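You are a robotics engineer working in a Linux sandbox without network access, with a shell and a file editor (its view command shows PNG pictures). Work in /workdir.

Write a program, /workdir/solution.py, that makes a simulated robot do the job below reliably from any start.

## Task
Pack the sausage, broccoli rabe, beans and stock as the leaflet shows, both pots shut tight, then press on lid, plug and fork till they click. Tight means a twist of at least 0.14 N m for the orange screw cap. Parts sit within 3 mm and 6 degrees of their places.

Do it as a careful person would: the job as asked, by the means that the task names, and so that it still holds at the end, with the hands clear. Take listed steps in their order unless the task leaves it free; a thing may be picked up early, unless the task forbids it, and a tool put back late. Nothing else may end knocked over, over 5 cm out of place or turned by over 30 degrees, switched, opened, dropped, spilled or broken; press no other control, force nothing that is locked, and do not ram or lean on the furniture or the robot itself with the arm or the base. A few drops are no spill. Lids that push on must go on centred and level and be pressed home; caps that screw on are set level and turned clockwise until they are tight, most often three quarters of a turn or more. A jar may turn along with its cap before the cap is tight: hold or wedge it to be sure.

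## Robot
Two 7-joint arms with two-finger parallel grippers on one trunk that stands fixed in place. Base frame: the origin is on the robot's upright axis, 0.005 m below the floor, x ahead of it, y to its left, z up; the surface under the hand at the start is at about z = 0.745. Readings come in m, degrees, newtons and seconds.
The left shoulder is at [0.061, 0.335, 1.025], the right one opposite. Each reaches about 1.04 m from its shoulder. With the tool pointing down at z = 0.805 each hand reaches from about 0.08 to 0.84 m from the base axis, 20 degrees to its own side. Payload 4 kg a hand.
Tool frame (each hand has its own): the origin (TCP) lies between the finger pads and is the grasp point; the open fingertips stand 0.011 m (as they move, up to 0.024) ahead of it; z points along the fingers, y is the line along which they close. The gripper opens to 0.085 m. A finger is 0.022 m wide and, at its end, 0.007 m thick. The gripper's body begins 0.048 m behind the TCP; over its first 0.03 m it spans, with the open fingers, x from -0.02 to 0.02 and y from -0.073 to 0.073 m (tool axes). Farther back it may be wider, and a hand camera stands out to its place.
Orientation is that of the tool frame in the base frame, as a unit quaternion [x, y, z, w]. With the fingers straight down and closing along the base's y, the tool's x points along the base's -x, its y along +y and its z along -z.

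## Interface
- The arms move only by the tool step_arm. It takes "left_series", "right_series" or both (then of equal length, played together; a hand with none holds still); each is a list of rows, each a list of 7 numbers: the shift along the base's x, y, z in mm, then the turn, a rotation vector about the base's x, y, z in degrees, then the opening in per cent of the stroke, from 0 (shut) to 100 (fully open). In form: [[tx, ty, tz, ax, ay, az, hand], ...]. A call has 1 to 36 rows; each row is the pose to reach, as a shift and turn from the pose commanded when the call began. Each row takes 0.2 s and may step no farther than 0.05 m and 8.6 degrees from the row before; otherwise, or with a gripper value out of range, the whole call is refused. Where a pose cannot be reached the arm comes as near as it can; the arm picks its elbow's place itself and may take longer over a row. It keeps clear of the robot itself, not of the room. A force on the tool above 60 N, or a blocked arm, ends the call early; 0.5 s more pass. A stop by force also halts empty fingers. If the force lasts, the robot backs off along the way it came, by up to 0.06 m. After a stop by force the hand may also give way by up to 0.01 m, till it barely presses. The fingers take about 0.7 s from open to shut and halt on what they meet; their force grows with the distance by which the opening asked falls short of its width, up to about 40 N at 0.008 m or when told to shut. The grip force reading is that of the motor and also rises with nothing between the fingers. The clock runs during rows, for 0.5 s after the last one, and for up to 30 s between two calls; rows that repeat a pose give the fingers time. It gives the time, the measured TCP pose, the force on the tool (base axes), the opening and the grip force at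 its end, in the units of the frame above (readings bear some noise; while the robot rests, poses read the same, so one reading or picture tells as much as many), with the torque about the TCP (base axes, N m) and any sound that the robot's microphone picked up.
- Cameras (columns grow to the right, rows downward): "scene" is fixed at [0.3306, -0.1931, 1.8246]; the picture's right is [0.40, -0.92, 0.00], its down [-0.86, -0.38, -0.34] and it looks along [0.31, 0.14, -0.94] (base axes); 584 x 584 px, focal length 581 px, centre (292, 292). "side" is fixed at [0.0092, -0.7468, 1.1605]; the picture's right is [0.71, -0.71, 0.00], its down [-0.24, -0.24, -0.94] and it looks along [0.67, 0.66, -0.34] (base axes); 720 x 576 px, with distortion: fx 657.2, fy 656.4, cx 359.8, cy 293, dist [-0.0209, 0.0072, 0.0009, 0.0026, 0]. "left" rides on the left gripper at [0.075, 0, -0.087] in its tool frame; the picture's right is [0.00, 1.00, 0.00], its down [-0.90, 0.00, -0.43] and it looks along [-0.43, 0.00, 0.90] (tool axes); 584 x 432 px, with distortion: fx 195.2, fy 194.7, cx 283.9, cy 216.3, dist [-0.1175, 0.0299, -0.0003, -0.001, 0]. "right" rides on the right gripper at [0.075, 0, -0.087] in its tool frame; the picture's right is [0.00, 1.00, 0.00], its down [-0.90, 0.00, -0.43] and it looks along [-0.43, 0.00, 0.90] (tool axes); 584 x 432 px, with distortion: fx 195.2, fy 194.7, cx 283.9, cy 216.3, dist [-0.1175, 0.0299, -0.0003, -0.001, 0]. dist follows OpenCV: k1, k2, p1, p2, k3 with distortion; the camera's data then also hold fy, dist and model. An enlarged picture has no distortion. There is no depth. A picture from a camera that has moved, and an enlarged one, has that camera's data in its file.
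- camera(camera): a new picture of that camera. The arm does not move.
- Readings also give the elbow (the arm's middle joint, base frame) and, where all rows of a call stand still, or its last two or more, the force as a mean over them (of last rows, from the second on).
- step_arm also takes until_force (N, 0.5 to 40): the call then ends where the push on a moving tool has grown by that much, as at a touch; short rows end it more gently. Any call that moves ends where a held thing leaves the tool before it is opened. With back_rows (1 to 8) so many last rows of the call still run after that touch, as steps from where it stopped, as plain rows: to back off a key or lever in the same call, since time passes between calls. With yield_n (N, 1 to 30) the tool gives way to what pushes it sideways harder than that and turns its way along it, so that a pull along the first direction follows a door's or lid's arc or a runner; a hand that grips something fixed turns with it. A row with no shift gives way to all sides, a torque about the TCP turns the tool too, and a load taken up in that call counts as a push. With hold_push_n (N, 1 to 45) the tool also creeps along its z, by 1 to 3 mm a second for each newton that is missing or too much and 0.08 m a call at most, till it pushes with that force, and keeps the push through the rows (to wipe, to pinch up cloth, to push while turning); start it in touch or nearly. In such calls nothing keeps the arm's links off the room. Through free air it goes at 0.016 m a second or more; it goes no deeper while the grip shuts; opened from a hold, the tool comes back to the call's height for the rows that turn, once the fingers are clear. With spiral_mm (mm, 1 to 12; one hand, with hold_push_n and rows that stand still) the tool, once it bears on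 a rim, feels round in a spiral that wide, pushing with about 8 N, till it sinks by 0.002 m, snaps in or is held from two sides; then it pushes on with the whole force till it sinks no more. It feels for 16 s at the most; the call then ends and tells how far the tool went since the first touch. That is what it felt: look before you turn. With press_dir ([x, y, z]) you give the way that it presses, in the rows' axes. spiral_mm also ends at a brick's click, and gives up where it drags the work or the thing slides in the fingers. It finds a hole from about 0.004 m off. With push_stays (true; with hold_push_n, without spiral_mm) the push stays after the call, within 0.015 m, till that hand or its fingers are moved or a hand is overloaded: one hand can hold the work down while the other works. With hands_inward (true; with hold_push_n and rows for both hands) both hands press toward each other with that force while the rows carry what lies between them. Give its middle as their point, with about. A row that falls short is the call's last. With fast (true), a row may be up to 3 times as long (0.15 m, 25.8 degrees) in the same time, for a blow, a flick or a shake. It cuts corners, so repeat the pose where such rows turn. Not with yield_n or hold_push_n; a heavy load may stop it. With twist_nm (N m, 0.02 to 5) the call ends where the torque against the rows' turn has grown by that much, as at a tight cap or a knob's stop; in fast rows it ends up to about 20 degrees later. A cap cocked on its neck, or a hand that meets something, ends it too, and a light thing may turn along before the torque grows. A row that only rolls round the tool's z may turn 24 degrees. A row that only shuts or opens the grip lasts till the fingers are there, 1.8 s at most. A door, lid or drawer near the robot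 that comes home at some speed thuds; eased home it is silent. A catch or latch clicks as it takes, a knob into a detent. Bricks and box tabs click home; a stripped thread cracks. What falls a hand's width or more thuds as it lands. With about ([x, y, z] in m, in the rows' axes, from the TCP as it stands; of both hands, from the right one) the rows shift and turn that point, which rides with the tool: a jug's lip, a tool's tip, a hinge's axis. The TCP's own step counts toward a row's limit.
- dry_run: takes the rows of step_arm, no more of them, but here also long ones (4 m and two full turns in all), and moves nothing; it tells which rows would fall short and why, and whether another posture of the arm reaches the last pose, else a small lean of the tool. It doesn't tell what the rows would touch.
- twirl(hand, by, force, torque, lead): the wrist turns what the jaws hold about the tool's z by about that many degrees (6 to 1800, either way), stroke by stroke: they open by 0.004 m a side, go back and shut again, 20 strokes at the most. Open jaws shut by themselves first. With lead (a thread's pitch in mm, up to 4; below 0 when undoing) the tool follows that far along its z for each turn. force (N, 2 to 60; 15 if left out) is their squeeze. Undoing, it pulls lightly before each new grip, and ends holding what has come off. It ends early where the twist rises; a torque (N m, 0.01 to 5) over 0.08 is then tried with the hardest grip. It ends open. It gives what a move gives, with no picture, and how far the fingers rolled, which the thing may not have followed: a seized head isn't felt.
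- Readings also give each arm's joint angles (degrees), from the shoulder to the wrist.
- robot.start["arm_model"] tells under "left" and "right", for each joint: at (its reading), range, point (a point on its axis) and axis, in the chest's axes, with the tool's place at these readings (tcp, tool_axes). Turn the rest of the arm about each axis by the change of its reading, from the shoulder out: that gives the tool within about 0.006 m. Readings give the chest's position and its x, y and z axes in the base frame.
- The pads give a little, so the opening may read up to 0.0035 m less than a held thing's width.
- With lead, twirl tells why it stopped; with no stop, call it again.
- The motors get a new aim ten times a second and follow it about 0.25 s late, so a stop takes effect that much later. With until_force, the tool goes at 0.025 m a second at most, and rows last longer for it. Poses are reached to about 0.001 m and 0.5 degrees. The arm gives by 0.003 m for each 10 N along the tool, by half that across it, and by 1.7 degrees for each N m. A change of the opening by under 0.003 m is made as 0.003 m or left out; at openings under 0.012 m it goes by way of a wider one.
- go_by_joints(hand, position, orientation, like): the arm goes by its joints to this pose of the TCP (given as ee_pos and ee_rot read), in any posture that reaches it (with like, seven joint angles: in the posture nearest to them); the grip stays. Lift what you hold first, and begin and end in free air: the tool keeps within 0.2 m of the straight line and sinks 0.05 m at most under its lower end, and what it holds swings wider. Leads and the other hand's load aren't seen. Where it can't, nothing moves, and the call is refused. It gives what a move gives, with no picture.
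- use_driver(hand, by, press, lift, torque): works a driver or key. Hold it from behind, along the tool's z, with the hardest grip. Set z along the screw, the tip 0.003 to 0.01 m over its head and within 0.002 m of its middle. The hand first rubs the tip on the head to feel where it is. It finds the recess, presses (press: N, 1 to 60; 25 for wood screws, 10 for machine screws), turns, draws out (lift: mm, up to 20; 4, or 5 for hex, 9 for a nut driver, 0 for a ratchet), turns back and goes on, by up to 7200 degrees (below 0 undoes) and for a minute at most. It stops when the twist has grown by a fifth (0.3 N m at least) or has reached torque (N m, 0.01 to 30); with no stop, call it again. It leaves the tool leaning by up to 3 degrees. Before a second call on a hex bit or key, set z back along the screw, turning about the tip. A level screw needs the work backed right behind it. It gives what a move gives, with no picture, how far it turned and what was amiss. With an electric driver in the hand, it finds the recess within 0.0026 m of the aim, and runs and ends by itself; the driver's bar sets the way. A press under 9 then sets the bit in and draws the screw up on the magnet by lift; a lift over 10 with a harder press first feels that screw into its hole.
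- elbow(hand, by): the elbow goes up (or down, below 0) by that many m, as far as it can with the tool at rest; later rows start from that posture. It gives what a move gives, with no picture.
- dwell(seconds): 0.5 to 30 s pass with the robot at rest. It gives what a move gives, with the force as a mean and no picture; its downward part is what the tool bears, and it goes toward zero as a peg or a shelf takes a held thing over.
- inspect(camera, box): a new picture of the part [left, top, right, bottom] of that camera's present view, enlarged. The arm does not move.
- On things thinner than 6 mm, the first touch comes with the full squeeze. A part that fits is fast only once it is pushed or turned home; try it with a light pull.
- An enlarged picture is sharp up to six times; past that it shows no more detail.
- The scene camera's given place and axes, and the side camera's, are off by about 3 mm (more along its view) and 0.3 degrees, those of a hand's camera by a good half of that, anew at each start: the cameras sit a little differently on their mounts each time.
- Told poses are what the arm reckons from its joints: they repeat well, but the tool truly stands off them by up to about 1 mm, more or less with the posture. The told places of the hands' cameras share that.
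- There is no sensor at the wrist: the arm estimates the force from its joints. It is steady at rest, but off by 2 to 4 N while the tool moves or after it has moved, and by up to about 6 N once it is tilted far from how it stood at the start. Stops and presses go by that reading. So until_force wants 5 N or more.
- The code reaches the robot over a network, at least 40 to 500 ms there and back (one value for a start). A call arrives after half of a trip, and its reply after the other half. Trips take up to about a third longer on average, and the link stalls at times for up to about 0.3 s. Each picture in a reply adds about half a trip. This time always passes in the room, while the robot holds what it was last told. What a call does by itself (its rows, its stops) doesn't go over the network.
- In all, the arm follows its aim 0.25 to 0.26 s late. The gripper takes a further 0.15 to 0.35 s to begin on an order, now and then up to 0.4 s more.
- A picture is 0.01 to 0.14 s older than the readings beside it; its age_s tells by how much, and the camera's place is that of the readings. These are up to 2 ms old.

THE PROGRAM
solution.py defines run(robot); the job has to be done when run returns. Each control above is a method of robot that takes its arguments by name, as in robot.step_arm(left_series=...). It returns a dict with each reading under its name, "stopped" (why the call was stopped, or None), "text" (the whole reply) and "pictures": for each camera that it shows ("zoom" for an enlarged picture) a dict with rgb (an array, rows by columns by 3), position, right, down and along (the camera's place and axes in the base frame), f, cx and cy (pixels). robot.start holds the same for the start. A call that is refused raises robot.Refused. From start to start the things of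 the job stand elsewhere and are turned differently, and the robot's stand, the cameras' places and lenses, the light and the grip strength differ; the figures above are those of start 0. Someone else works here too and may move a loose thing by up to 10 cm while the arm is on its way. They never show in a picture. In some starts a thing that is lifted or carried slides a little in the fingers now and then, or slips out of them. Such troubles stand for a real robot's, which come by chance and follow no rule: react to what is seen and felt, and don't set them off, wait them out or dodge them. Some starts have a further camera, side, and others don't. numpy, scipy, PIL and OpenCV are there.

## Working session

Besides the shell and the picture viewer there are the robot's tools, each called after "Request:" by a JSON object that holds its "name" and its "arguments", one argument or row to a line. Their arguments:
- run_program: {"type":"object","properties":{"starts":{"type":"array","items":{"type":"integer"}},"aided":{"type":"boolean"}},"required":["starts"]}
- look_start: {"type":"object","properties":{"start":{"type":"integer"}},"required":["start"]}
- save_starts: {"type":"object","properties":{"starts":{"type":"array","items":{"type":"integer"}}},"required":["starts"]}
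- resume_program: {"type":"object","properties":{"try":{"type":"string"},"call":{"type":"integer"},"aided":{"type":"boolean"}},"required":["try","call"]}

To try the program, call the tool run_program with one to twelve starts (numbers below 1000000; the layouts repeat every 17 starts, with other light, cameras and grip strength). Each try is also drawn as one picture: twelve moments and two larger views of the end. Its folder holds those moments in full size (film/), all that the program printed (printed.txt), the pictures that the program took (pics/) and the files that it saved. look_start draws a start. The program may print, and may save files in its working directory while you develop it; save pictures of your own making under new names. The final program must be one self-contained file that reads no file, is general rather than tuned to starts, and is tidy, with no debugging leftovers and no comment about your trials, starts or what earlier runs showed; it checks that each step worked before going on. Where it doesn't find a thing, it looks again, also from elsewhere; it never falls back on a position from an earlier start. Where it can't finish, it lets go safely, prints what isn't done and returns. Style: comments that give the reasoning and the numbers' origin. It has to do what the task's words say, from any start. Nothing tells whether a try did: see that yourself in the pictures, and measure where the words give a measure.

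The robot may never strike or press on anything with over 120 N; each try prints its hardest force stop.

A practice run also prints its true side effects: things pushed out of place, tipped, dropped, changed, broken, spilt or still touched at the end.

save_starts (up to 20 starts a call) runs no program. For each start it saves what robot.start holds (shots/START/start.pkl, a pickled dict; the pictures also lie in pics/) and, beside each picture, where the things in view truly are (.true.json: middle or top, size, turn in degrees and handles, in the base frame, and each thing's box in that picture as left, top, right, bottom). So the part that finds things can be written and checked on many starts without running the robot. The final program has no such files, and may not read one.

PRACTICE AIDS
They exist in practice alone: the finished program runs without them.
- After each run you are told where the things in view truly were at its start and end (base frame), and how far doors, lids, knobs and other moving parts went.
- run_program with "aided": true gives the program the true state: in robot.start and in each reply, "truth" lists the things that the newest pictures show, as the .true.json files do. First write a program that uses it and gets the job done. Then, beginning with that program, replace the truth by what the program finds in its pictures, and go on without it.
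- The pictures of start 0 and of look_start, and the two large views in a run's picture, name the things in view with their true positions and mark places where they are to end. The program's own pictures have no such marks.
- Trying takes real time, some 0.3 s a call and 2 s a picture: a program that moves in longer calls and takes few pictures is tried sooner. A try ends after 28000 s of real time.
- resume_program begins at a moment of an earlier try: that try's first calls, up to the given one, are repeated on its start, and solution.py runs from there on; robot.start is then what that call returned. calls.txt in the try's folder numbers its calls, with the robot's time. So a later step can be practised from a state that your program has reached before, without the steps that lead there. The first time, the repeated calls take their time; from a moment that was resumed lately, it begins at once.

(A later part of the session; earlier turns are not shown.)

```bash
cd /workdir && wc -l src/* dev/* && cat build.sh
```

```text
   128 src/10_geometry.py
   264 src/20_parts.py
   243 src/30_arm.py
   147 src/40_view.py
   216 src/50_fit.py
   382 src/60_bench.py
   640 src/70_job.py
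    14 dev/bal.py
    22 dev/boxfit.py
    25 dev/collect.py
    64 dev/data.py
    27 dev/drops.py
    10 dev/ed.py
    17 dev/errs.py
    20 dev/fell.py
    77 dev/hooks.py
    16 dev/hues.py
     1 dev/last.sh
     3 dev/lg.sh
   130 dev/lib0.py
    10 dev/loads.py
    56 dev/meas.py
    39 dev/meas2.py
    39 dev/meas3.py
    15 dev/mont.py
    26 dev/near.py
    33 dev/plan.py
    43 dev/rf.py
    22 dev/scene.py
     7 dev/show.py
    10 dev/slips.py
    25 dev/spy.py
    24 dev/sum.py
    43 dev/surv.py
    18 dev/tab.py
     6 dev/truths.py
    38 dev/tune.py
  2900 total
#!/bin/bash
cd /workdir
python - "$1" <<'P'
import glob,sys
s='\n\n\n'.join(open(f).read().strip('\n') for f in sorted(glob.glob('src/*.py')))+'\n'
if sys.argv[1]!='clean': s+='\n'+open('dev/spy.py').read()+open('dev/hooks.py').read()
if sys.argv[1]=='drop': s+=open('dev/drops.py').read()
open('solution.py','w').write(s);compile(s,'s','exec');print(s.count('\n'),'lines')
P
python -m pyflakes solution.py 2>/dev/null | head
```

```bash
cd /workdir && cat src/10_geometry.py src/20_parts.py
```

```text
"""Pack the supper box as its leaflet shows.

Order: dividers, sausages, broccoli rabe, both pots, the pots' lids, then the box lid, plug and
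fork. Every part goes the same way: it is found by colour and shape, its outline is fitted in
close pictures of a hand camera, a grip is planned that suits both its spot and its place, it is
measured again in the fingers, set down by feel, and looked at once the fingers are off it.

Units are millimetres, degrees and newtons. A pose is a 4 x 4 matrix.
"""
import contextlib
import copy
import itertools
import re
from dataclasses import dataclass
from functools import cached_property, lru_cache

import cv2
import numpy as np
from scipy.spatial.transform import Rotation


class Setback(Exception):
    """A step did not go as planned; it may be tried again after a fresh look."""


# ------------------------------------------------------------------------------------ geometry

inv = np.linalg.inv
norm = np.linalg.norm


def shift(x=0.0, y=0.0, z=0.0):
    pose = np.eye(4)
    pose[:3, 3] = x, y, z
    return pose


def turn(x=0.0, y=0.0, z=0.0):
    """The pose that turns by this rotation vector."""
    pose = np.eye(4)
    pose[:3, :3] = cv2.Rodrigues(np.radians(np.array([x, y, z], float)))[0]
    return pose


def apply(pose, points):
    return np.asarray(points, float) @ pose[:3, :3].T + pose[:3, 3]


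def moved(pose, by):
    """The pose shifted by by[:3] and turned about its own origin by by[3:], in base axes."""
    out = turn(*by[3:]) @ pose
    out[:3, 3] = pose[:3, 3] + by[:3]
    return out


def between(start, end):
    """The shift and turn that take one pose to another: the inverse of moved."""
    spin = Rotation.from_matrix(end[:3, :3] @ start[:3, :3].T).as_rotvec(degrees=True)
    return np.r_[end[:3, 3] - start[:3, 3], spin]


def apart(one, other):
    """The distance between two poses as seen from above."""
    return norm(one[:2, 3] - other[:2, 3])


def wrap(angle, period=360):
    return (angle + period / 2) % period - period / 2


def heading(vector):
    return np.degrees(np.arctan2(vector[..., 1], vector[..., 0]))


def lean(axis):
    """The level rotation vector that tips the vertical onto this axis."""
    across = np.array([-axis[1], axis[0], 0.0])
    return across / max(norm(across), 1e-9) * np.degrees(np.arctan2(norm(across), axis[2]))


def tilt(pose):
    return norm(lean(pose[:3, 2]))


def levelled(pose):
    return moved(pose, np.r_[0, 0, 0, -lean(pose[:3, 2])])


def grid(xs, ys, zs):
    return np.array(list(itertools.product(xs, ys, zs)), float)


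def rings(*levels, at=(0, 0), count=64):
    """Points round the z axis, one circle for each (radius, height)."""
    angle = np.linspace(0, 2 * np.pi, count, endpoint=False)
    return np.vstack([np.c_[at[0] + radius * np.cos(angle), at[1] + radius * np.sin(angle),
                            np.full(count, height)] for radius, height in levels])


def slab(half_x, half_y, corner, *heights):
    """Points round a rectangle with rounded corners, at each height."""
    circles = rings(*[(corner, height) for height in heights], count=12)
    return np.vstack([circles + [x * (half_x - corner), y * (half_y - corner), 0]
                      for x in (-1, 1) for y in (-1, 1)])


def block(xs, ys, zs, corner=0.0):
    """A solid: middle, half sizes and the radius of its upright edges."""
    ends = np.array([xs, ys, zs], float)
    return np.r_[ends.mean(1), np.ptp(ends, axis=1) / 2, corner]


def drum(radius, zs, at=(0, 0)):
    return block(at[0] + np.array([-radius, radius]), at[1] + np.array([-radius, radius]), zs,
                 radius)


def distance(points, solids):
    """From each point to the nearest of the solids; below zero inside one."""
    solids = np.asarray(solids)
    corner = solids[:, 6]
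    beyond = np.abs(points[:, None] - solids[:, :3]) - solids[:, 3:6]

    def joined(a, b):
        return np.hypot(np.maximum(a, 0), np.maximum(b, 0)) + np.minimum(np.maximum(a, b), 0)

    level = joined(beyond[..., 0] + corner, beyond[..., 1] + corner) - corner
    return joined(level, beyond[..., 2]).min(1)
# --------------------------------------------------------------------------------------- parts

@dataclass(frozen=True)
class Colour:
    """A wedge in the plane of log(red / green) and log(blue / green). Shade and gloss move a
    colour along the ray from grey, so the wedge lies on that ray. Light is log(green) against
    the table's. The figures are read off pictures of the parts."""
    hue: float
    strength: tuple
    light: tuple = (-9, 9)
    spread: float = 0.1
    gloss: float = 0.0      # how much paler it may be where a lamp is mirrored in it

    def match(self, tones):
        cos, sin = np.cos(np.radians(self.hue)), np.sin(np.radians(self.hue))
        along = tones[..., 0] * cos + tones[..., 1] * sin
        across = np.abs(tones[..., 1] * cos - tones[..., 0] * sin)
        width = 0.05 + self.spread * np.abs(along)
        palest = self.strength[0] - self.gloss * np.clip(tones[..., 2] * 4 - 1.2, 0, 1)
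        inside = np.minimum.reduce([along - palest, self.strength[1] - along,
                                    width - across]) / (0.8 * width)
        lit = np.minimum(tones[..., 2] - self.light[0], self.light[1] - tones[..., 2]) / 0.3
        return np.float32(np.clip(0.5 + np.minimum(inside, lit), 0, 1))


BLUE = Colour(146, (0.065, 0.24))
CREAM = Colour(297, (0.02, 0.28), (-0.8, 9))
PAPER = Colour(300, (0.02, 0.17), (-0.5, 9))
WOOD = Colour(303, (0.28, 0.85), (-0.45, 9))
TEAL = Colour(183, (0.22, 1.3), spread=0.25)
BROWN = Colour(318, (0.32, 0.85), (-1.4, 0.2))
LEAF = Colour(250, (0.19, 2.0), (-9, 0.35), spread=0.27)
BEIGE = Colour(296, (0.15, 0.45), (-0.7, 9))
YELLOW = Colour(289, (0.30, 1.6), gloss=0.16)
GREEN = Colour(237, (0.30, 1.3))
ORANGE = Colour(312, (0.60, 1.7), spread=0.13)
RED = Colour(352, (0.45, 1.6), spread=0.15)
GREY = Colour(146, (-0.06, 0.06), (-9, -0.1))
DARK = Colour(300, (-1, 1), (-9, -0.1), spread=2)


@dataclass(frozen=True, eq=False)
class Edge:
    """The outline of some convex pieces taken together. The colour lies inside it, or round it
    for a 'window'. A 'rim' is brighter than what lies outside it. A 'line' is brighter than both
    sides, and too faint to get near by. A 'patch' has edges of its own inside, so only its colour
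    tells where it ends."""
    colour: Colour
    pieces: list
    sort: str = "body"


@dataclass(frozen=True, eq=False)
class Kind:
    """A sort of thing, with its origin under its middle. All sizes are measured in pictures."""
    name: str
    edges: list
    solids: list
    period: int = 0         # the turn after which it looks the same again; 0 if it is round
    rough: float = 0.2      # how far its outline may stray from the model
    marks: list = None      # edges that tell its two ends apart
    tips: tuple = (1, 1)    # whether its outline shows a tilt about its length, and its width
    upright: "Kind" = None  # for a part that has fallen over: the part,
    rest: np.ndarray = None     # and its pose as it lies

    @cached_property
    def points(self):
        return np.vstack([piece for edge in self.edges for piece in edge.pieces])

    @cached_property
    def shell(self):
        """Points all round the solids, no more than some 15 mm apart."""
        points = []
        for x, y, z, half_x, half_y, half_z, corner in self.solids[:5]:
            loop = cv2.convexHull(np.float32(slab(half_x, half_y, corner, 0)[:, :2]))[:, 0]
            for a, b in zip(loop, np.roll(loop, -1, axis=0)):
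                for at in np.linspace(a, b, int(norm(b - a) / 15) + 1, endpoint=False):
                    points += [(x + at[0], y + at[1], z + up * half_z) for up in (-1, 1)]
        return np.array(points)

    @cached_property
    def bounds(self):
        solids = np.array(self.solids)
        return (solids[:, :3] - solids[:, 3:6]).min(0), (solids[:, :3] + solids[:, 3:6]).max(0)

    @property
    def height(self):
        return self.bounds[1][2]

    def fallen(self, rest, period, tips=(0, 1), edges=None, marks=()):
        def laid(edges):
            return [Edge(edge.colour, [apply(rest, piece) for piece in edge.pieces], edge.sort)
                    for edge in edges]

        x, y, z = np.sort(apply(rest, self.shell), axis=0)[[0, -1]].T
        return Kind(self.name, laid(edges or self.edges), [block(x, y, (0, z[1]))], period,
                    self.rough, laid(marks), tips, self, rest)


@dataclass(eq=False)
class Thing:
    kind: Kind
    pose: np.ndarray
    clicked: bool = False
    corrections: int = 0    # how often it was to be set right in its place


def capsule(radius, half_length):
    levels = [(radius * np.cos(angle), end * (half_length - radius + radius * np.sin(angle)))
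              for end in (-1, 1) for angle in np.radians([0, 20, 40, 60, 80])]
    return apply(turn(y=90), rings(*levels, count=24))


# The box's x points to its pot end and its y to the bean side; the lid's axes are the same.
LANES = (-54, 0, 54)
SLOTS = (-14.9, 52.6)
BEAN_RING, STOCK_RING, VENT = (88.8, 40), (88.8, -42), (-70, 45)
FLOOR, RIM, LID_TOP = 4.0, 56.0, 60.7

WALLS = ([block((-126, 126), (y * 85.2, y * 88), (0, RIM)) for y in (-1, 1)]
         + [block((x * 123.2, x * 126), (-88, 88), (0, RIM)) for x in (-1, 1)])
FITTINGS = ([block((-106, -34), (lane + y * 14.3, lane + y * 16.7), (0, 13))
             for lane in LANES for y in (-1, 1)]
            + [block((-8.5, 46.5), (y * 25.8, y * 28.2), (0, 13)) for y in (-1, 1)]
            + [block((x - 6.5, x + 6.5), (y * 79, y * 86), (0, 49)) for x in SLOTS for y in (-1, 1)]
            + [drum(28.4, (0, 11.3), BEAN_RING), drum(25, (0, 11.3), STOCK_RING)])

BOX = Kind("box",
           [Edge(CREAM, [slab(125.7, 87.7, 4, 4, 55.7)], "rim")],
           [block((-126, 126), (-88, 88), (0, FLOOR))] + WALLS + FITTINGS, 360,
           marks=[Edge(CREAM, [rings((28.4, 11.3), at=BEAN_RING),
                               rings((25, 11.3), at=STOCK_RING)], "rim")])
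DIVIDER = Kind("divider", [Edge(TEAL, [slab(83.8, 2, 0.8, 0.5, 45.5)])],
               [block((-84, 84), (-2, 2), (0, 46))], 180, tips=(0, 1))
SAUSAGE = Kind("sausage", [Edge(BROWN, [capsule(13.1, 47.8) + [0, 0, 12.5]])],
               [block((-47, 47), (-12, 12), (0, 25), 10)], 180, 0.6, tips=(0, 1))
BUNDLE = Kind("broccoli rabe",
              [Edge(LEAF, [rings((18.7, 4.8), (19.9, 13.6), (17.6, 23.4))], "patch")],
              [drum(20, (0, 28))], rough=0.8, tips=(0, 0))
# The pots are clear: what shows is their filling, and the bean pot's rim as a faint line.
BEANS = Kind("bean pot",
             [Edge(BEIGE, [rings((24, 0.7), (23.3, 29.1))]), Edge(BEIGE, [rings((25, 36))], "line")],
             [drum(25.5, (0, 36))], rough=0.3)
STOCK = Kind("stock pot", [Edge(YELLOW, [rings((20.2, 28.8))], "patch")],
             [drum(21, (0, 30)), drum(17.3, (30, 44))], rough=0.4)
POT_LID = Kind("green lid", [Edge(GREEN, [rings((28.4, 0), (28.4, 13.2))])], [drum(28.5, (0, 15))])
CAP = Kind("orange cap", [Edge(ORANGE, [rings((21, 0.6), (21.3, 9), (19.9, 14.8))])],
           [drum(21, (0, 15))])
LID = Kind("box lid",
           [Edge(TEAL, [slab(129.3, 91.3, 2, 0, 10.5)]),
            Edge(TEAL, [slab(118.5, 80.5, 0.1, 12.7)], "window")],
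           [block((-130, 130), (-92, 92), (0, 12.7)), block((-40, 40), (-7, 7), (0, 34))]
           + [block((x - 4, x + 4), (y - 2, y + 2), (0, 24)) for x in (-40, 20) for y in (-43, -61)],
           360, marks=[Edge(Colour(175, (0.15, 1.3), spread=0.3), [rings((8.8, 12.7), at=VENT)])])
PLUG = Kind("plug",
            [Edge(RED, [rings((8.9, 3.5), (8.9, 7.5)), rings((6.9, 8), (6.9, 17.1), (5, 20))],
                  "patch")],
            [drum(9, (0, 20))])
FORK = Kind("fork",
            [Edge(GREY, [grid((-69.8, 24), (-6.7, 6.7), (1.5, 11)),
                         grid((23.9, 69.7), (-10.7, 10.7), (5.5, 7.5))])],
            [block((-70, 22), (-7, 7), (0, 13)), block((22, 70), (-11, 11), (0, 8))],
            360, 0.3, tips=(0, 1))
# The rack is known by the two dividers that stand in it, 40 mm apart and 5 mm up.
IN_RACK = (shift(0, -20, 5), shift(0, 20, 5))
RACK = Kind("rack", [Edge(TEAL, [apply(slot, DIVIDER.points) for slot in IN_RACK])],
            [block((-52, 52), (-32, 32), (0, 18))], 180)
# The leaflet leans back by 30 degrees; its origin is at its foot, and steps stand in for it.
LEAFLET = Kind("leaflet",
               [Edge(PAPER, [apply(shift(z=3) @ turn(y=30), grid([0], (-210, 210), (0, 300)))])],
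               [block((z * 0.577, 170), (-210, 210), (0, z + 20)) for z in range(0, 260, 20)],
               360, 2.0)
BOARD = Kind("board", [Edge(WOOD, [slab(104, 98, 3, 0, 12)])],
             [block((-104, 104), (-98, 98), (0, 12))], 180, 1.2)
RING = Kind("wooden ring", [Edge(WOOD, [rings((16, 0), (16, 10))])], [drum(16, (0, 12))])

# How parts lie once they have fallen over. The plug rests on its flange and its knob. Which end
# of a pot is the open one shows by the clear stretch beyond its filling.
FALLEN = {kind.upright: kind for kind in (
    DIVIDER.fallen(shift(0, 23, 2) @ turn(x=90), 180, (1, 1)),
    BUNDLE.fallen(shift(-14, 0, 19) @ turn(y=90), 180, (0, 0)),
    PLUG.fallen(shift(z=7.8) @ turn(y=99) @ shift(z=-11), 360),
    BEANS.fallen(shift(-15, 0, 24.7) @ turn(y=88), 360, edges=BEANS.edges[:1],
                 marks=[Edge(BEIGE, [rings((24, 0), (25.3, 36))])]),
    STOCK.fallen(shift(-15, 0, 21) @ turn(y=91), 360,
                 edges=[Edge(YELLOW, [rings((19.6, 1.5), (19.6, 28.8))], "patch")],
                 marks=[Edge(YELLOW, [rings((21, 0), (21, 30)), rings((17.3, 30), (17.3, 44))])]))}


def postures(kind):
    """The kinds as which a part may be met with."""
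    kind = kind.upright or kind
    return [kind, FALLEN[kind]] if kind in FALLEN else [kind]


@dataclass(frozen=True)
class Hold:
    """A way to hold a kind of part."""
    tip: float              # height of the fingertips over the part's foot
    width: float            # what the jaws read on it
    squeeze: float          # the opening asked for; food dents from 7 N, and 2 mm short gives 6
    free: float             # the least opening that lets it go
    shifts: tuple = (0,)    # where along the pads the part may be taken, the best first
    pitch: float = 45       # how far the hand may lean when it puts the part in its place
    drops: tuple = (0,)     # from how high it may be let go, where the fingers lack room
    aside: float = 0        # how far off the part's middle the jaws meet
    angle: float = 0        # the pads' turn from the part's length
    cost: float = 0


HOLDS = {
    DIVIDER: [Hold(26, 3, 0, 12, (0, -25, 25))],
    # Right beside the board a sausage can only be taken at half its height.
    SAUSAGE: [Hold(tip, 24, 22, 29, (0, -12, 12, -24, 24), drops=(0, 3, 5, 7, 10, 14), cost=cost)
              for tip, cost in ((7, 0), (13, 12))],
    BUNDLE: [Hold(15, 37.5, 35, 42, drops=(0, 2, 4, 7))],
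    BEANS: [Hold(24, 50, 46, 55, pitch=30)],
    STOCK: [Hold(33, 34, 29, 41, pitch=30)],
    POT_LID: [Hold(3, 57, 52, 61, pitch=30)],
    CAP: [Hold(3, 41.5, 35, 46, pitch=20)],
    LID: [Hold(15.5, 13, 0, 22), Hold(15.5, 79, 60, 85, angle=90, cost=8)],     # by its handle
    PLUG: [Hold(9.5, 13, 0, 20)],
    FORK: [Hold(2.5, 13, 0, 20, (-20,))],       # there the fingers come down between the clips
    BOX: [Hold(38, 2, 0, 12, (18,), 30, aside=y) for y in (-86.5, 86.5)],       # by a long wall
    FALLEN[DIVIDER]: [Hold(1, 45, 30, 52, (-45, 45))],      # leaves room for the other hand
    FALLEN[BUNDLE]: [Hold(9, 37.5, 35, 42, (4,))],
    FALLEN[BEANS]: [Hold(13, 49.5, 45, 55, (7,))],
    FALLEN[STOCK]: [Hold(9, 41.5, 36, 47, (4,))],
    FALLEN[PLUG]: [Hold(1.6, 14, 0, 22, (8,))],
}


@dataclass(frozen=True, eq=False)
class Place:
    """Where a part ends, in the box's axes."""
    kind: Kind
    pose: np.ndarray
    proud: float = 3.0      # how much higher it may stand once it has entered its seat
    push: float = 0.0       # the first push on a part that clicks home


# The leaflet's steps in their order. Within a step the order is free.
STEPS = [
    [Place(DIVIDER, shift(x, 0, FLOOR) @ turn(z=90)) for x in SLOTS],
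    [Place(SAUSAGE, shift(-70, lane, FLOOR)) for lane in LANES],
    [Place(BUNDLE, shift(18.8, lane, FLOOR)) for lane in LANES],
    [Place(BEANS, shift(*BEAN_RING, FLOOR)), Place(STOCK, shift(*STOCK_RING, FLOOR))],
    [Place(POT_LID, shift(*BEAN_RING, 30), 4.5, 18), Place(CAP, shift(*STOCK_RING, 37.5), 6.5)],
    [Place(LID, shift(z=LID_TOP - 12.7), 4.5, 30)],
    [Place(PLUG, shift(*VENT, LID_TOP - 3.5), 2.5, 20)],
    [Place(FORK, shift(10, -52, LID_TOP), 6.0, 22)],
]
PLACES = [place for step in STEPS for place in step]

# From close by a camera often sees only the box's long sides; the dividers then fix the rest.
DIVIDED_BOX = Kind("box", BOX.edges + [Edge(TEAL, [apply(place.pose, DIVIDER.points)])
                                       for place in STEPS[0]], BOX.solids, 360)

HOVER = 60.0        # the hand looks at a part, and comes down on it, from this far above
CAP_START = 40.0    # the cap's first turn, in the jaws; there is no room for them to go round
ON_CAP = 18.0       # the opening at which both fingertips stand on the cap's top
STRAY = 45.0        # how far the box may end from where it stood; the task allows 50
NEAR_ENOUGH = 0.8   # share of the allowed offset; the rest is for the error in measuring it
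TIGHT = 0.16        # N m; the task asks for 0.14
```

```bash
cd /workdir && cat src/30_arm.py src/40_view.py
```

```text
# ---------------------------------------------------------------------------------------- arms

DOWN = turn(x=180)          # fingers straight down, camera toward +x
STROKE = 85.0
PAD_HALF = 11.0             # half a finger's width
PAD_THICK = 7.5
WRIST = 309.6               # from the wrist's centre to the TCP, by the arm model
SPAN = (252.0, 729.0)       # shoulder to wrist with the elbow just inside its range of 2..145
TWIST_LIMIT = 160.0         # the last joint stops at 175
BEND_LIMIT = 108.0          # the wrist bends to 117
UPPER_ARM, FOREARM = 420.8, 314.3


def tip_ahead(gap):
    """How far the fingertips stand ahead of the TCP: they swing on 57.5 mm links, from 11 mm
    when open to 24 mm when shut."""
    return np.sqrt(57.5 ** 2 - (gap / 2 - 5.7) ** 2) - 33.0


def hand_pieces(gap):
    """The corners of the gripper's convex pieces in the tool frame, as its camera shows them:
    a pad, its narrower back, and the knuckle that flares out from 38 mm above the tip."""
    tip, inner = tip_ahead(gap), gap / 2
    finger = [grid((-PAD_HALF, PAD_HALF), (inner, inner + PAD_THICK), (tip, tip - 37.5)),
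              grid((-7.5, 7.5), (inner + PAD_THICK, inner + 13.3), (tip - 6.5, tip - 38)),
              np.vstack([grid((-13.5, 13.5), (inner + 2, inner + 13.3), [tip - 38]),
                         grid((-13.5, 13.5), (inner + 2, inner + 31.5), [tip - 48])]),
              np.vstack([grid((-20, 20), (inner + 2, inner + 31.5), [tip - 48]),
                         grid((-20, 20), (5, max(63, inner + 31.5)), [-80])])]
    return finger + [piece * [1, -1, 1] for piece in finger] + [
        grid((-20, 20), (-40, 40), (-48, -80))]


@lru_cache(maxsize=None)
def hand_points(gap):
    """Points on the hand for clearance checks: close enough on the fingers that no rib of the
    box fits between two of them, sparser on the palm, the wrist and the camera."""
    points = []
    for piece in hand_pieces(gap):
        for a, b in itertools.combinations(range(8), 2):
            if a ^ b in (1, 2, 4):
                low = min(piece[a, 2], piece[b, 2]) > tip_ahead(gap) - 49
                count = int(norm(piece[a] - piece[b]) / (3.5 if low else 12)) + 2
                points.append(np.linspace(piece[a], piece[b], count))
    camera = grid((-23, 0, 23), (-23, 0, 23), (2, -26))
    points += [rings((40, -78), (48, -130), (48, -190), (48, -250), count=10),
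               apply(shift(75, 0, -87) @ turn(y=-25.5), camera)]
    return np.unique(np.vstack(points).round(2), axis=0)


class Arm:
    """One arm. It keeps the commanded pose, because rows count from that and not from the
    measured one."""

    def __init__(self, robot, side):
        self.robot, self.side = robot, side
        self.reading = robot.start
        self.aim, self.opening = self.pose, min(self.gap, STROKE)
        self.clicks = 0
        self.hold = None        # how the jaws last shut on a part
        self.outward = outward = 1 if side == "left" else -1
        self.shoulder = np.array([60.0, 330.0 * outward, 1024.7])
        # Beside the trunk the arm hides nothing of the table from the scene camera.
        self.home = shift(250, 650 * outward, 1000) @ turn(z=60 * outward) @ DOWN

    def read(self, name):
        return np.array(self.reading[f"{self.side}_{name}"], float)

    @property
    def pose(self):
        pose = shift(*self.read("ee_pos") * 1000)
        pose[:3, :3] = Rotation.from_quat(self.read("ee_rot")).as_matrix()
        return pose

    @property
    def gap(self):
        return float(self.read("finger_gap")) * 1000

    @property
    def force(self):
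        return self.read("wrist_force")

    def twist(self, poses):
        """The tool's turn against the line from the shoulder: near enough the last joint's."""
        yaw = np.arctan2(poses[..., 1, 0] + poses[..., 0, 1], poses[..., 0, 0] - poses[..., 1, 1])
        return wrap(np.degrees(yaw) - heading(poses[..., :3, 3] - self.shoulder))

    def polar(self, pose):
        """Azimuth, radius and height about the shoulder, then the tool's lean and twist."""
        offset = pose[:2, 3] - self.shoulder[:2]
        tipped = lean(apply(turn(z=-heading(offset)), -pose[:3, 2]))
        return np.r_[heading(offset), norm(offset), pose[2, 3], tipped[:2], self.twist(pose)]

    def from_polar(self, azimuth, radius, height, lean_x, lean_y, twist):
        return (shift(*self.shoulder[:2]) @ turn(z=azimuth) @ shift(radius, 0, height)
                @ turn(lean_x, lean_y) @ turn(z=twist) @ DOWN)

    def wrist(self, poses):
        return poses[..., :3, 3] - WRIST * poses[..., :3, 2] - self.shoulder

    def reaches(self, poses, rise=0.0, spare=0.0):
        """Whether each pose, and the one that much above it, can be had with the elbow up."""
        wrist = self.wrist(poses)
        spans = norm([wrist, wrist + [0, 0, rise]], axis=-1)
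        span = np.clip(spans[0], *SPAN)[..., None]
        along = wrist / span
        up = np.array([0, 0, 1.0]) - along[..., 2:] * along
        cos = (FOREARM ** 2 + span ** 2 - UPPER_ARM ** 2) / (2 * FOREARM * span)
        forearm = cos * along - np.sqrt(1 - cos ** 2) * up / norm(up, axis=-1, keepdims=True)
        return (((spans > SPAN[0] + spare) & (spans < SPAN[1] - spare)).all(0)
                & ((forearm * poses[..., :3, 2]).sum(-1) > np.cos(np.radians(BEND_LIMIT)))
                & (np.abs(self.twist(poses)) < TWIST_LIMIT - spare))

    def within_reach(self, pose):
        """The pose, drawn level toward the shoulder or away from it as far as the arm needs."""
        wrist = self.wrist(pose)
        span = np.clip(norm(wrist), SPAN[0] + 2, SPAN[1] - 2)
        level = np.sqrt(span ** 2 - wrist[2] ** 2)
        return shift(*wrist[:2] * (level / norm(wrist[:2]) - 1)) @ pose

    def follow(self, poses, **guards):
        """Goes through the poses, one row each. False if it was stopped on the way."""
        for first in range(0, len(poses), 24):      # keeps a call's turn under half a circle
            some = poses[first:first + 24]
            rows = [[*map(float, between(self.aim, pose)), float(self.opening / STROKE * 100)]
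                    for pose in some]
            self.reading = self.robot.step_arm(**{f"{self.side}_series": rows}, **guards)
            text = self.reading["text"]
            self.clicks += bool(re.search("^heard.*(snap|click)", text, re.MULTILINE))
            if self.reading["stopped"] or "out of reach" in text:
                self.aim = self.pose
                return False
            self.aim = some[-1]
        return True

    def line(self, goal, step=15.0, rest=1, **guards):
        """Goes straight to the goal and rests there for some rows, as the arm follows late."""
        way = between(self.aim, goal)
        count = int(max(norm(way[:3]) / step, norm(way[3:]) / 7)) + 1
        poses = [moved(self.aim, way * (row + 1) / count) for row in range(count)]
        return self.follow(poses + [goal] * rest, **guards)

    def route(self, goal, height, inward=0.0):
        """Poses up to the height, round the shoulder and down to the goal, bowed inward by that
        much. Going by azimuth and twist keeps the last joint off its stop; starting and ending
        softly keeps open pots calm."""
        start, end = self.polar(self.aim), self.polar(goal)
        if abs(start[5]) > 140 and start[5] * self.outward * self.read("joint angles")[6] > 0:
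            start[5] -= 360 * np.sign(start[5])     # the joint is wound the other way round
        corners = np.array([start, start, end, end])
        corners[1:3, 2] = np.maximum(corners[1:3, 2], height)
        poses = []
        for a, b, bow in zip(corners, corners[1:], (0, inward, 0)):
            way = b - a
            length = norm([np.radians(way[0]) * max(a[1], b[1]), abs(way[1]) + np.pi * bow, way[2]])
            angle = abs(way[0] + way[5]) + norm(way[3:5]) + abs(way[0]) * np.radians(
                max(norm(a[3:5]), norm(b[3:5])))
            if length > 0.5 or angle > 0.2:
                speed = np.convolve(np.ones(int(max(length / 40, angle / 6.5)) + 1), np.ones(3))
                for share in np.cumsum(speed) / speed.sum():
                    polar = a + way * share
                    polar[1] -= bow * np.sin(np.pi * share)
                    poses.append(self.within_reach(self.from_polar(*polar)))
        return poses + [goal] * 2

    def lower(self, goal, slow):
        """Straight down to the goal or to a touch, the last stretch at 7 mm a second so that the
        touch is gentle. 6 N is just above what the force reading strays by."""
        near = shift(z=slow) @ goal
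        count = max(int((self.aim[2, 3] - near[2, 3]) / 5), 0)
        poses = [moved(self.aim, between(self.aim, near) * (row + 1) / count)
                 for row in range(count)]
        heights = np.arange(0, min(slow, self.aim[2, 3] - goal[2, 3]), 1.4)[::-1]
        return self.follow(poses + [shift(z=z) @ goal for z in heights] + [goal], until_force=6.0)

    def rise(self, by):
        return self.line(self.within_reach(shift(z=by) @ self.aim))

    def loaded(self, force):
        """The aim that makes the tool, now just touching, push down with about that force.
        The arm gives by 1 mm for each newton at 870 mm from the shoulder and less nearer in. It
        also gives outward; aiming a third as far inward keeps the box from sliding."""
        azimuth, radius = self.polar(self.aim)[:2]
        depth = force * radius / 870
        return shift(*apply(turn(z=azimuth), [-0.33 * depth, 0, -depth])) @ self.aim

    def push(self, force):
        """Pushes what the jaws hold down, then eases off where it has got to."""
        start = self.aim
        self.line(self.loaded(force), step=4)
        self.line(shift(z=min(self.pose[2, 3] - start[2, 3], 0)) @ start, step=8)

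    def press(self, force):
        """One push, too short for the arm to take itself for blocked, and back to a bare touch."""
        start, way = self.aim, between(self.aim, self.loaded(force))
        shares = (0.15, 0.35, 0.55, 0.8, 1, 1, 0.6, 0.3, 0.1, 0)
        if not self.follow([moved(start, way * share) for share in shares]):
            self.line(start)

    def jaws(self, gap):
        """Sets the opening and waits for the fingers, which may begin up to 0.75 s late."""
        gap = min(gap, STROKE)
        if abs(gap - self.opening) < 0.1:
            return
        self.opening = gap
        self.follow([self.aim] * 3)
        for _ in range(4):
            before = self.gap
            if abs(before - gap) < 1 and self.read("gripper_force") < 3:
                break
            self.follow([self.aim])
            if abs(self.gap - before) < 0.4:
                break

    def grip(self, hold):
        """Shuts the jaws on a part no harder than it needs: a bundle is up to 2 mm narrower one
        way than another. The jaws make no step under 3 mm, so each new try starts from open."""
        self.hold = hold
        for tighter in (0, 1.2, 2.4) if hold.squeeze else (0,):
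            if tighter:
                self.jaws(hold.free)
            self.jaws(hold.squeeze - tighter)
            if self.read("gripper_force") > 4.6:
                break
        return self.holds()

    def holds(self):
        return (max(self.hold.width - 3, 1) < self.gap < self.hold.width + 5.5
                and self.read("gripper_force") > 2)

    def raise_elbow(self):
        """Turning the tool lets the elbow sink sideways; the reach checks assume it is up."""
        if abs(self.read("joint angles")[2]) > 20 and apart(self.aim, self.home) > 20:
            self.reading = self.robot.elbow(hand=self.side, by=0.3)

    def unwind(self):
        """At home: back to the plain posture, shoulder forward and elbow up. A move by the joints
        swings the hand about, so it is made nowhere else."""
        self.reading = self.robot.go_by_joints(
            hand=self.side, position=(self.home[:3, 3] / 1000).tolist(),
            orientation=Rotation.from_matrix(self.home[:3, :3]).as_quat().tolist(),
            like=[-60.0 * self.outward, 11.0, 0.0, 103.0, 0.0, 66.0, 0.0])
        self.aim = self.pose if self.reading["stopped"] else self.home
# ------------------------------------------------------------------------------------- cameras

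def camera_pose(picture):
    pose = shift(*np.array(picture["position"], float) * 1000)
    pose[:3, :3] = np.array([picture["right"], picture["down"], picture["along"]], float).T
    return pose


def project(picture, pose, points):
    """Where points fall in a picture; those behind the lens land far outside it."""
    x, y, depth = apply(inv(pose), points).T
    x, y = x / np.maximum(depth, 1e-3), y / np.maximum(depth, 1e-3)
    if picture.get("dist") is not None:
        k1, k2, p1, p2, k3 = picture["dist"]
        r2 = np.minimum(x * x + y * y, 9.0)
        radial = 1 + r2 * (k1 + r2 * (k2 + r2 * k3))
        x, y = (x * radial + 2 * p1 * x * y + p2 * (r2 + 2 * x * x),
                y * radial + 2 * p2 * x * y + p1 * (r2 + 2 * y * y))
    pixels = np.c_[x * picture["f"] + picture["cx"],
                   y * picture.get("fy", picture["f"]) + picture["cy"]]
    return np.clip(pixels - 0.5, -2e4, 2e4)


def sample(image, pixels):
    return cv2.remap(image, np.float32(pixels), None, cv2.INTER_LINEAR,
                     borderMode=cv2.BORDER_REPLICATE)


class View:
    """A picture with the place of its camera."""

    def __init__(self, camera, picture, pose, covers):
        self.camera, self.picture = camera, picture
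        self.screens = []       # (pose, solids) that may stand between the camera and a part
        self.contrast = 1.0     # what is left of it where the picture is taken through the lid
        self.place(pose)
        self.rgb = cv2.GaussianBlur(np.asarray(picture["rgb"], np.float32), (0, 0), 0.8)
        self.size = np.array(self.rgb.shape[1::-1])
        self.covered = cv2.dilate(self.paint(covers), np.ones((5, 5), np.uint8))
        self.table = np.ones_like(self.covered)     # where things are sought

    def place(self, pose):
        self.pose, self.eye = pose, pose[:3, 3]

    def pixels(self, points):
        return project(self.picture, self.pose, points)

    def colours(self, points):
        """The picture at a sheet of points."""
        return sample(self.rgb, self.pixels(points.reshape(-1, 3)).reshape(*points.shape[:2], 2))

    def tones(self, colours):
        red, green, blue = np.moveaxis(np.log(colours + 8), -1, 0)     # 8 tames grain in the dark
        return np.stack([red - green, blue - green, green], -1) - self.camera.cast

    def paint(self, pieces):
        """A mask of the convex pieces."""
        mask = np.zeros(self.rgb.shape[:2], np.uint8)
        for piece in pieces:
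            cv2.fillConvexPoly(mask, cv2.convexHull(np.int32(self.pixels(piece).round())), 1)
        return mask

    def under(self, mask, pixels):
        column, row = np.clip(pixels.round(), 0, self.size - 1).astype(int).T
        return mask[row, column] > 0

    def shows(self, pixels):
        inside = ((pixels > 2) & (pixels < self.size - 3)).all(1)
        return inside & ~self.under(self.covered, pixels)

    def screened(self, points):
        rays = (self.eye - points) / norm(self.eye - points, axis=1, keepdims=True)
        steps = (points[:, None] + np.arange(4, 75, 4)[:, None] * rays[:, None]).reshape(-1, 3)
        hidden = np.zeros(len(steps), bool)
        for pose, solids in self.screens:
            hidden |= distance(apply(inv(pose), steps), solids) < 1
        return hidden.reshape(len(points), -1).any(1)

    def cover(self, kind, pose):
        """Leaves a thing out of all that is sought in this picture from now on, but not where
        other things may lie on it."""
        if kind not in (BOX, BOARD, RACK):
            self.covered |= cv2.dilate(np.uint8(figure(kind, pose, self.paint)[0]),
                                       np.ones((3, 3), np.uint8))

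    def keep_to_table(self, level):
        """Leaves out what lies over 40 mm beyond the blue table top, such as other tables."""
        blue = np.uint8(BLUE.match(self.tones(cv2.blur(self.rgb, (5, 5)))) > 0.5)
        blue = cv2.morphologyEx(blue, cv2.MORPH_OPEN, np.ones((7, 7), np.uint8))
        _, labels, stats, _ = cv2.connectedComponentsWithStats(blue)
        areas = np.r_[0, stats[1:, cv2.CC_STAT_AREA]]
        self.table = np.zeros_like(blue)
        if areas.any():
            hull = cv2.convexHull(cv2.findNonZero(np.uint8(areas[labels] > areas.max() / 20)))
            margin = 40 * self.picture["f"] / (self.eye[2] - level)
            cv2.polylines(cv2.fillConvexPoly(self.table, hull, 1), [hull], True, 1, int(2 * margin))


class Camera:
    """The scene camera, or the one on an arm's hand."""

    def __init__(self, robot, name, arm=None):
        self.robot, self.name, self.arm = robot, name, arm
        self.lens = robot.start["pictures"][name]
        self.mount = inv(self.carrier) @ camera_pose(self.lens)
        self.stood = self.carrier       # the carrier's pose at the last picture
        self.error = np.eye(4)          # takes the told place to the true one, in carrier axes
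        self.cast = np.zeros(3)

    @property
    def carrier(self):
        return self.arm.pose if self.arm else np.eye(4)

    def look(self, points=None, margin=0.0):
        """A new picture; with points, one enlarged round them."""
        if points is None:
            picture = self.robot.camera(camera=self.name)["pictures"][self.name]
        else:
            pose = self.carrier @ self.mount
            size = np.array(np.shape(self.lens["rgb"])[1::-1])
            pixels = np.clip(project(self.lens, pose, points), 0, size)
            border = 2 * margin * self.lens["f"] / norm(points.mean(0) - pose[:3, 3])
            share = np.clip(((np.ptp(pixels, axis=0) + border) / size).max(), 1 / 6, 1)
            corner = np.clip((pixels.min(0) + pixels.max(0) - share * size) / 2,
                             0, (1 - share) * size)
            box = [int(edge) for edge in (*corner, *(corner + share * size))]
            picture = self.robot.inspect(camera=self.name, box=box)["pictures"]["zoom"]
        # The picture is newer than the last reading, so it tells better where the hand rests.
        self.stood = camera_pose(picture) @ inv(self.mount)
        covers = hand_pieces(self.arm.gap) if self.arm else []
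        return View(self, picture, self.stood @ self.error @ self.mount,
                    [apply(self.stood, piece) for piece in covers])

    def balance(self, view):
        """Takes this camera's colour cast and brightness from the table top, which is the bluest
        of the colours that fill much of a picture."""
        pixels = cv2.blur(view.rgb, (5, 5))[view.covered == 0][::23]
        offs = view.tones(pixels) - [-0.12, 0.08, 0]

        def like(off):
            return offs[norm(offs[:, :2] - off[:2], axis=1) < 0.035]

        common = [off for off in offs[::29] if len(like(off)) > 0.04 * len(offs)]
        off = max(common or offs[:1], key=lambda off: off[1] - off[0])
        for _ in range(5):
            off = np.median(like(off), axis=0)
        self.cast = self.cast + off
```

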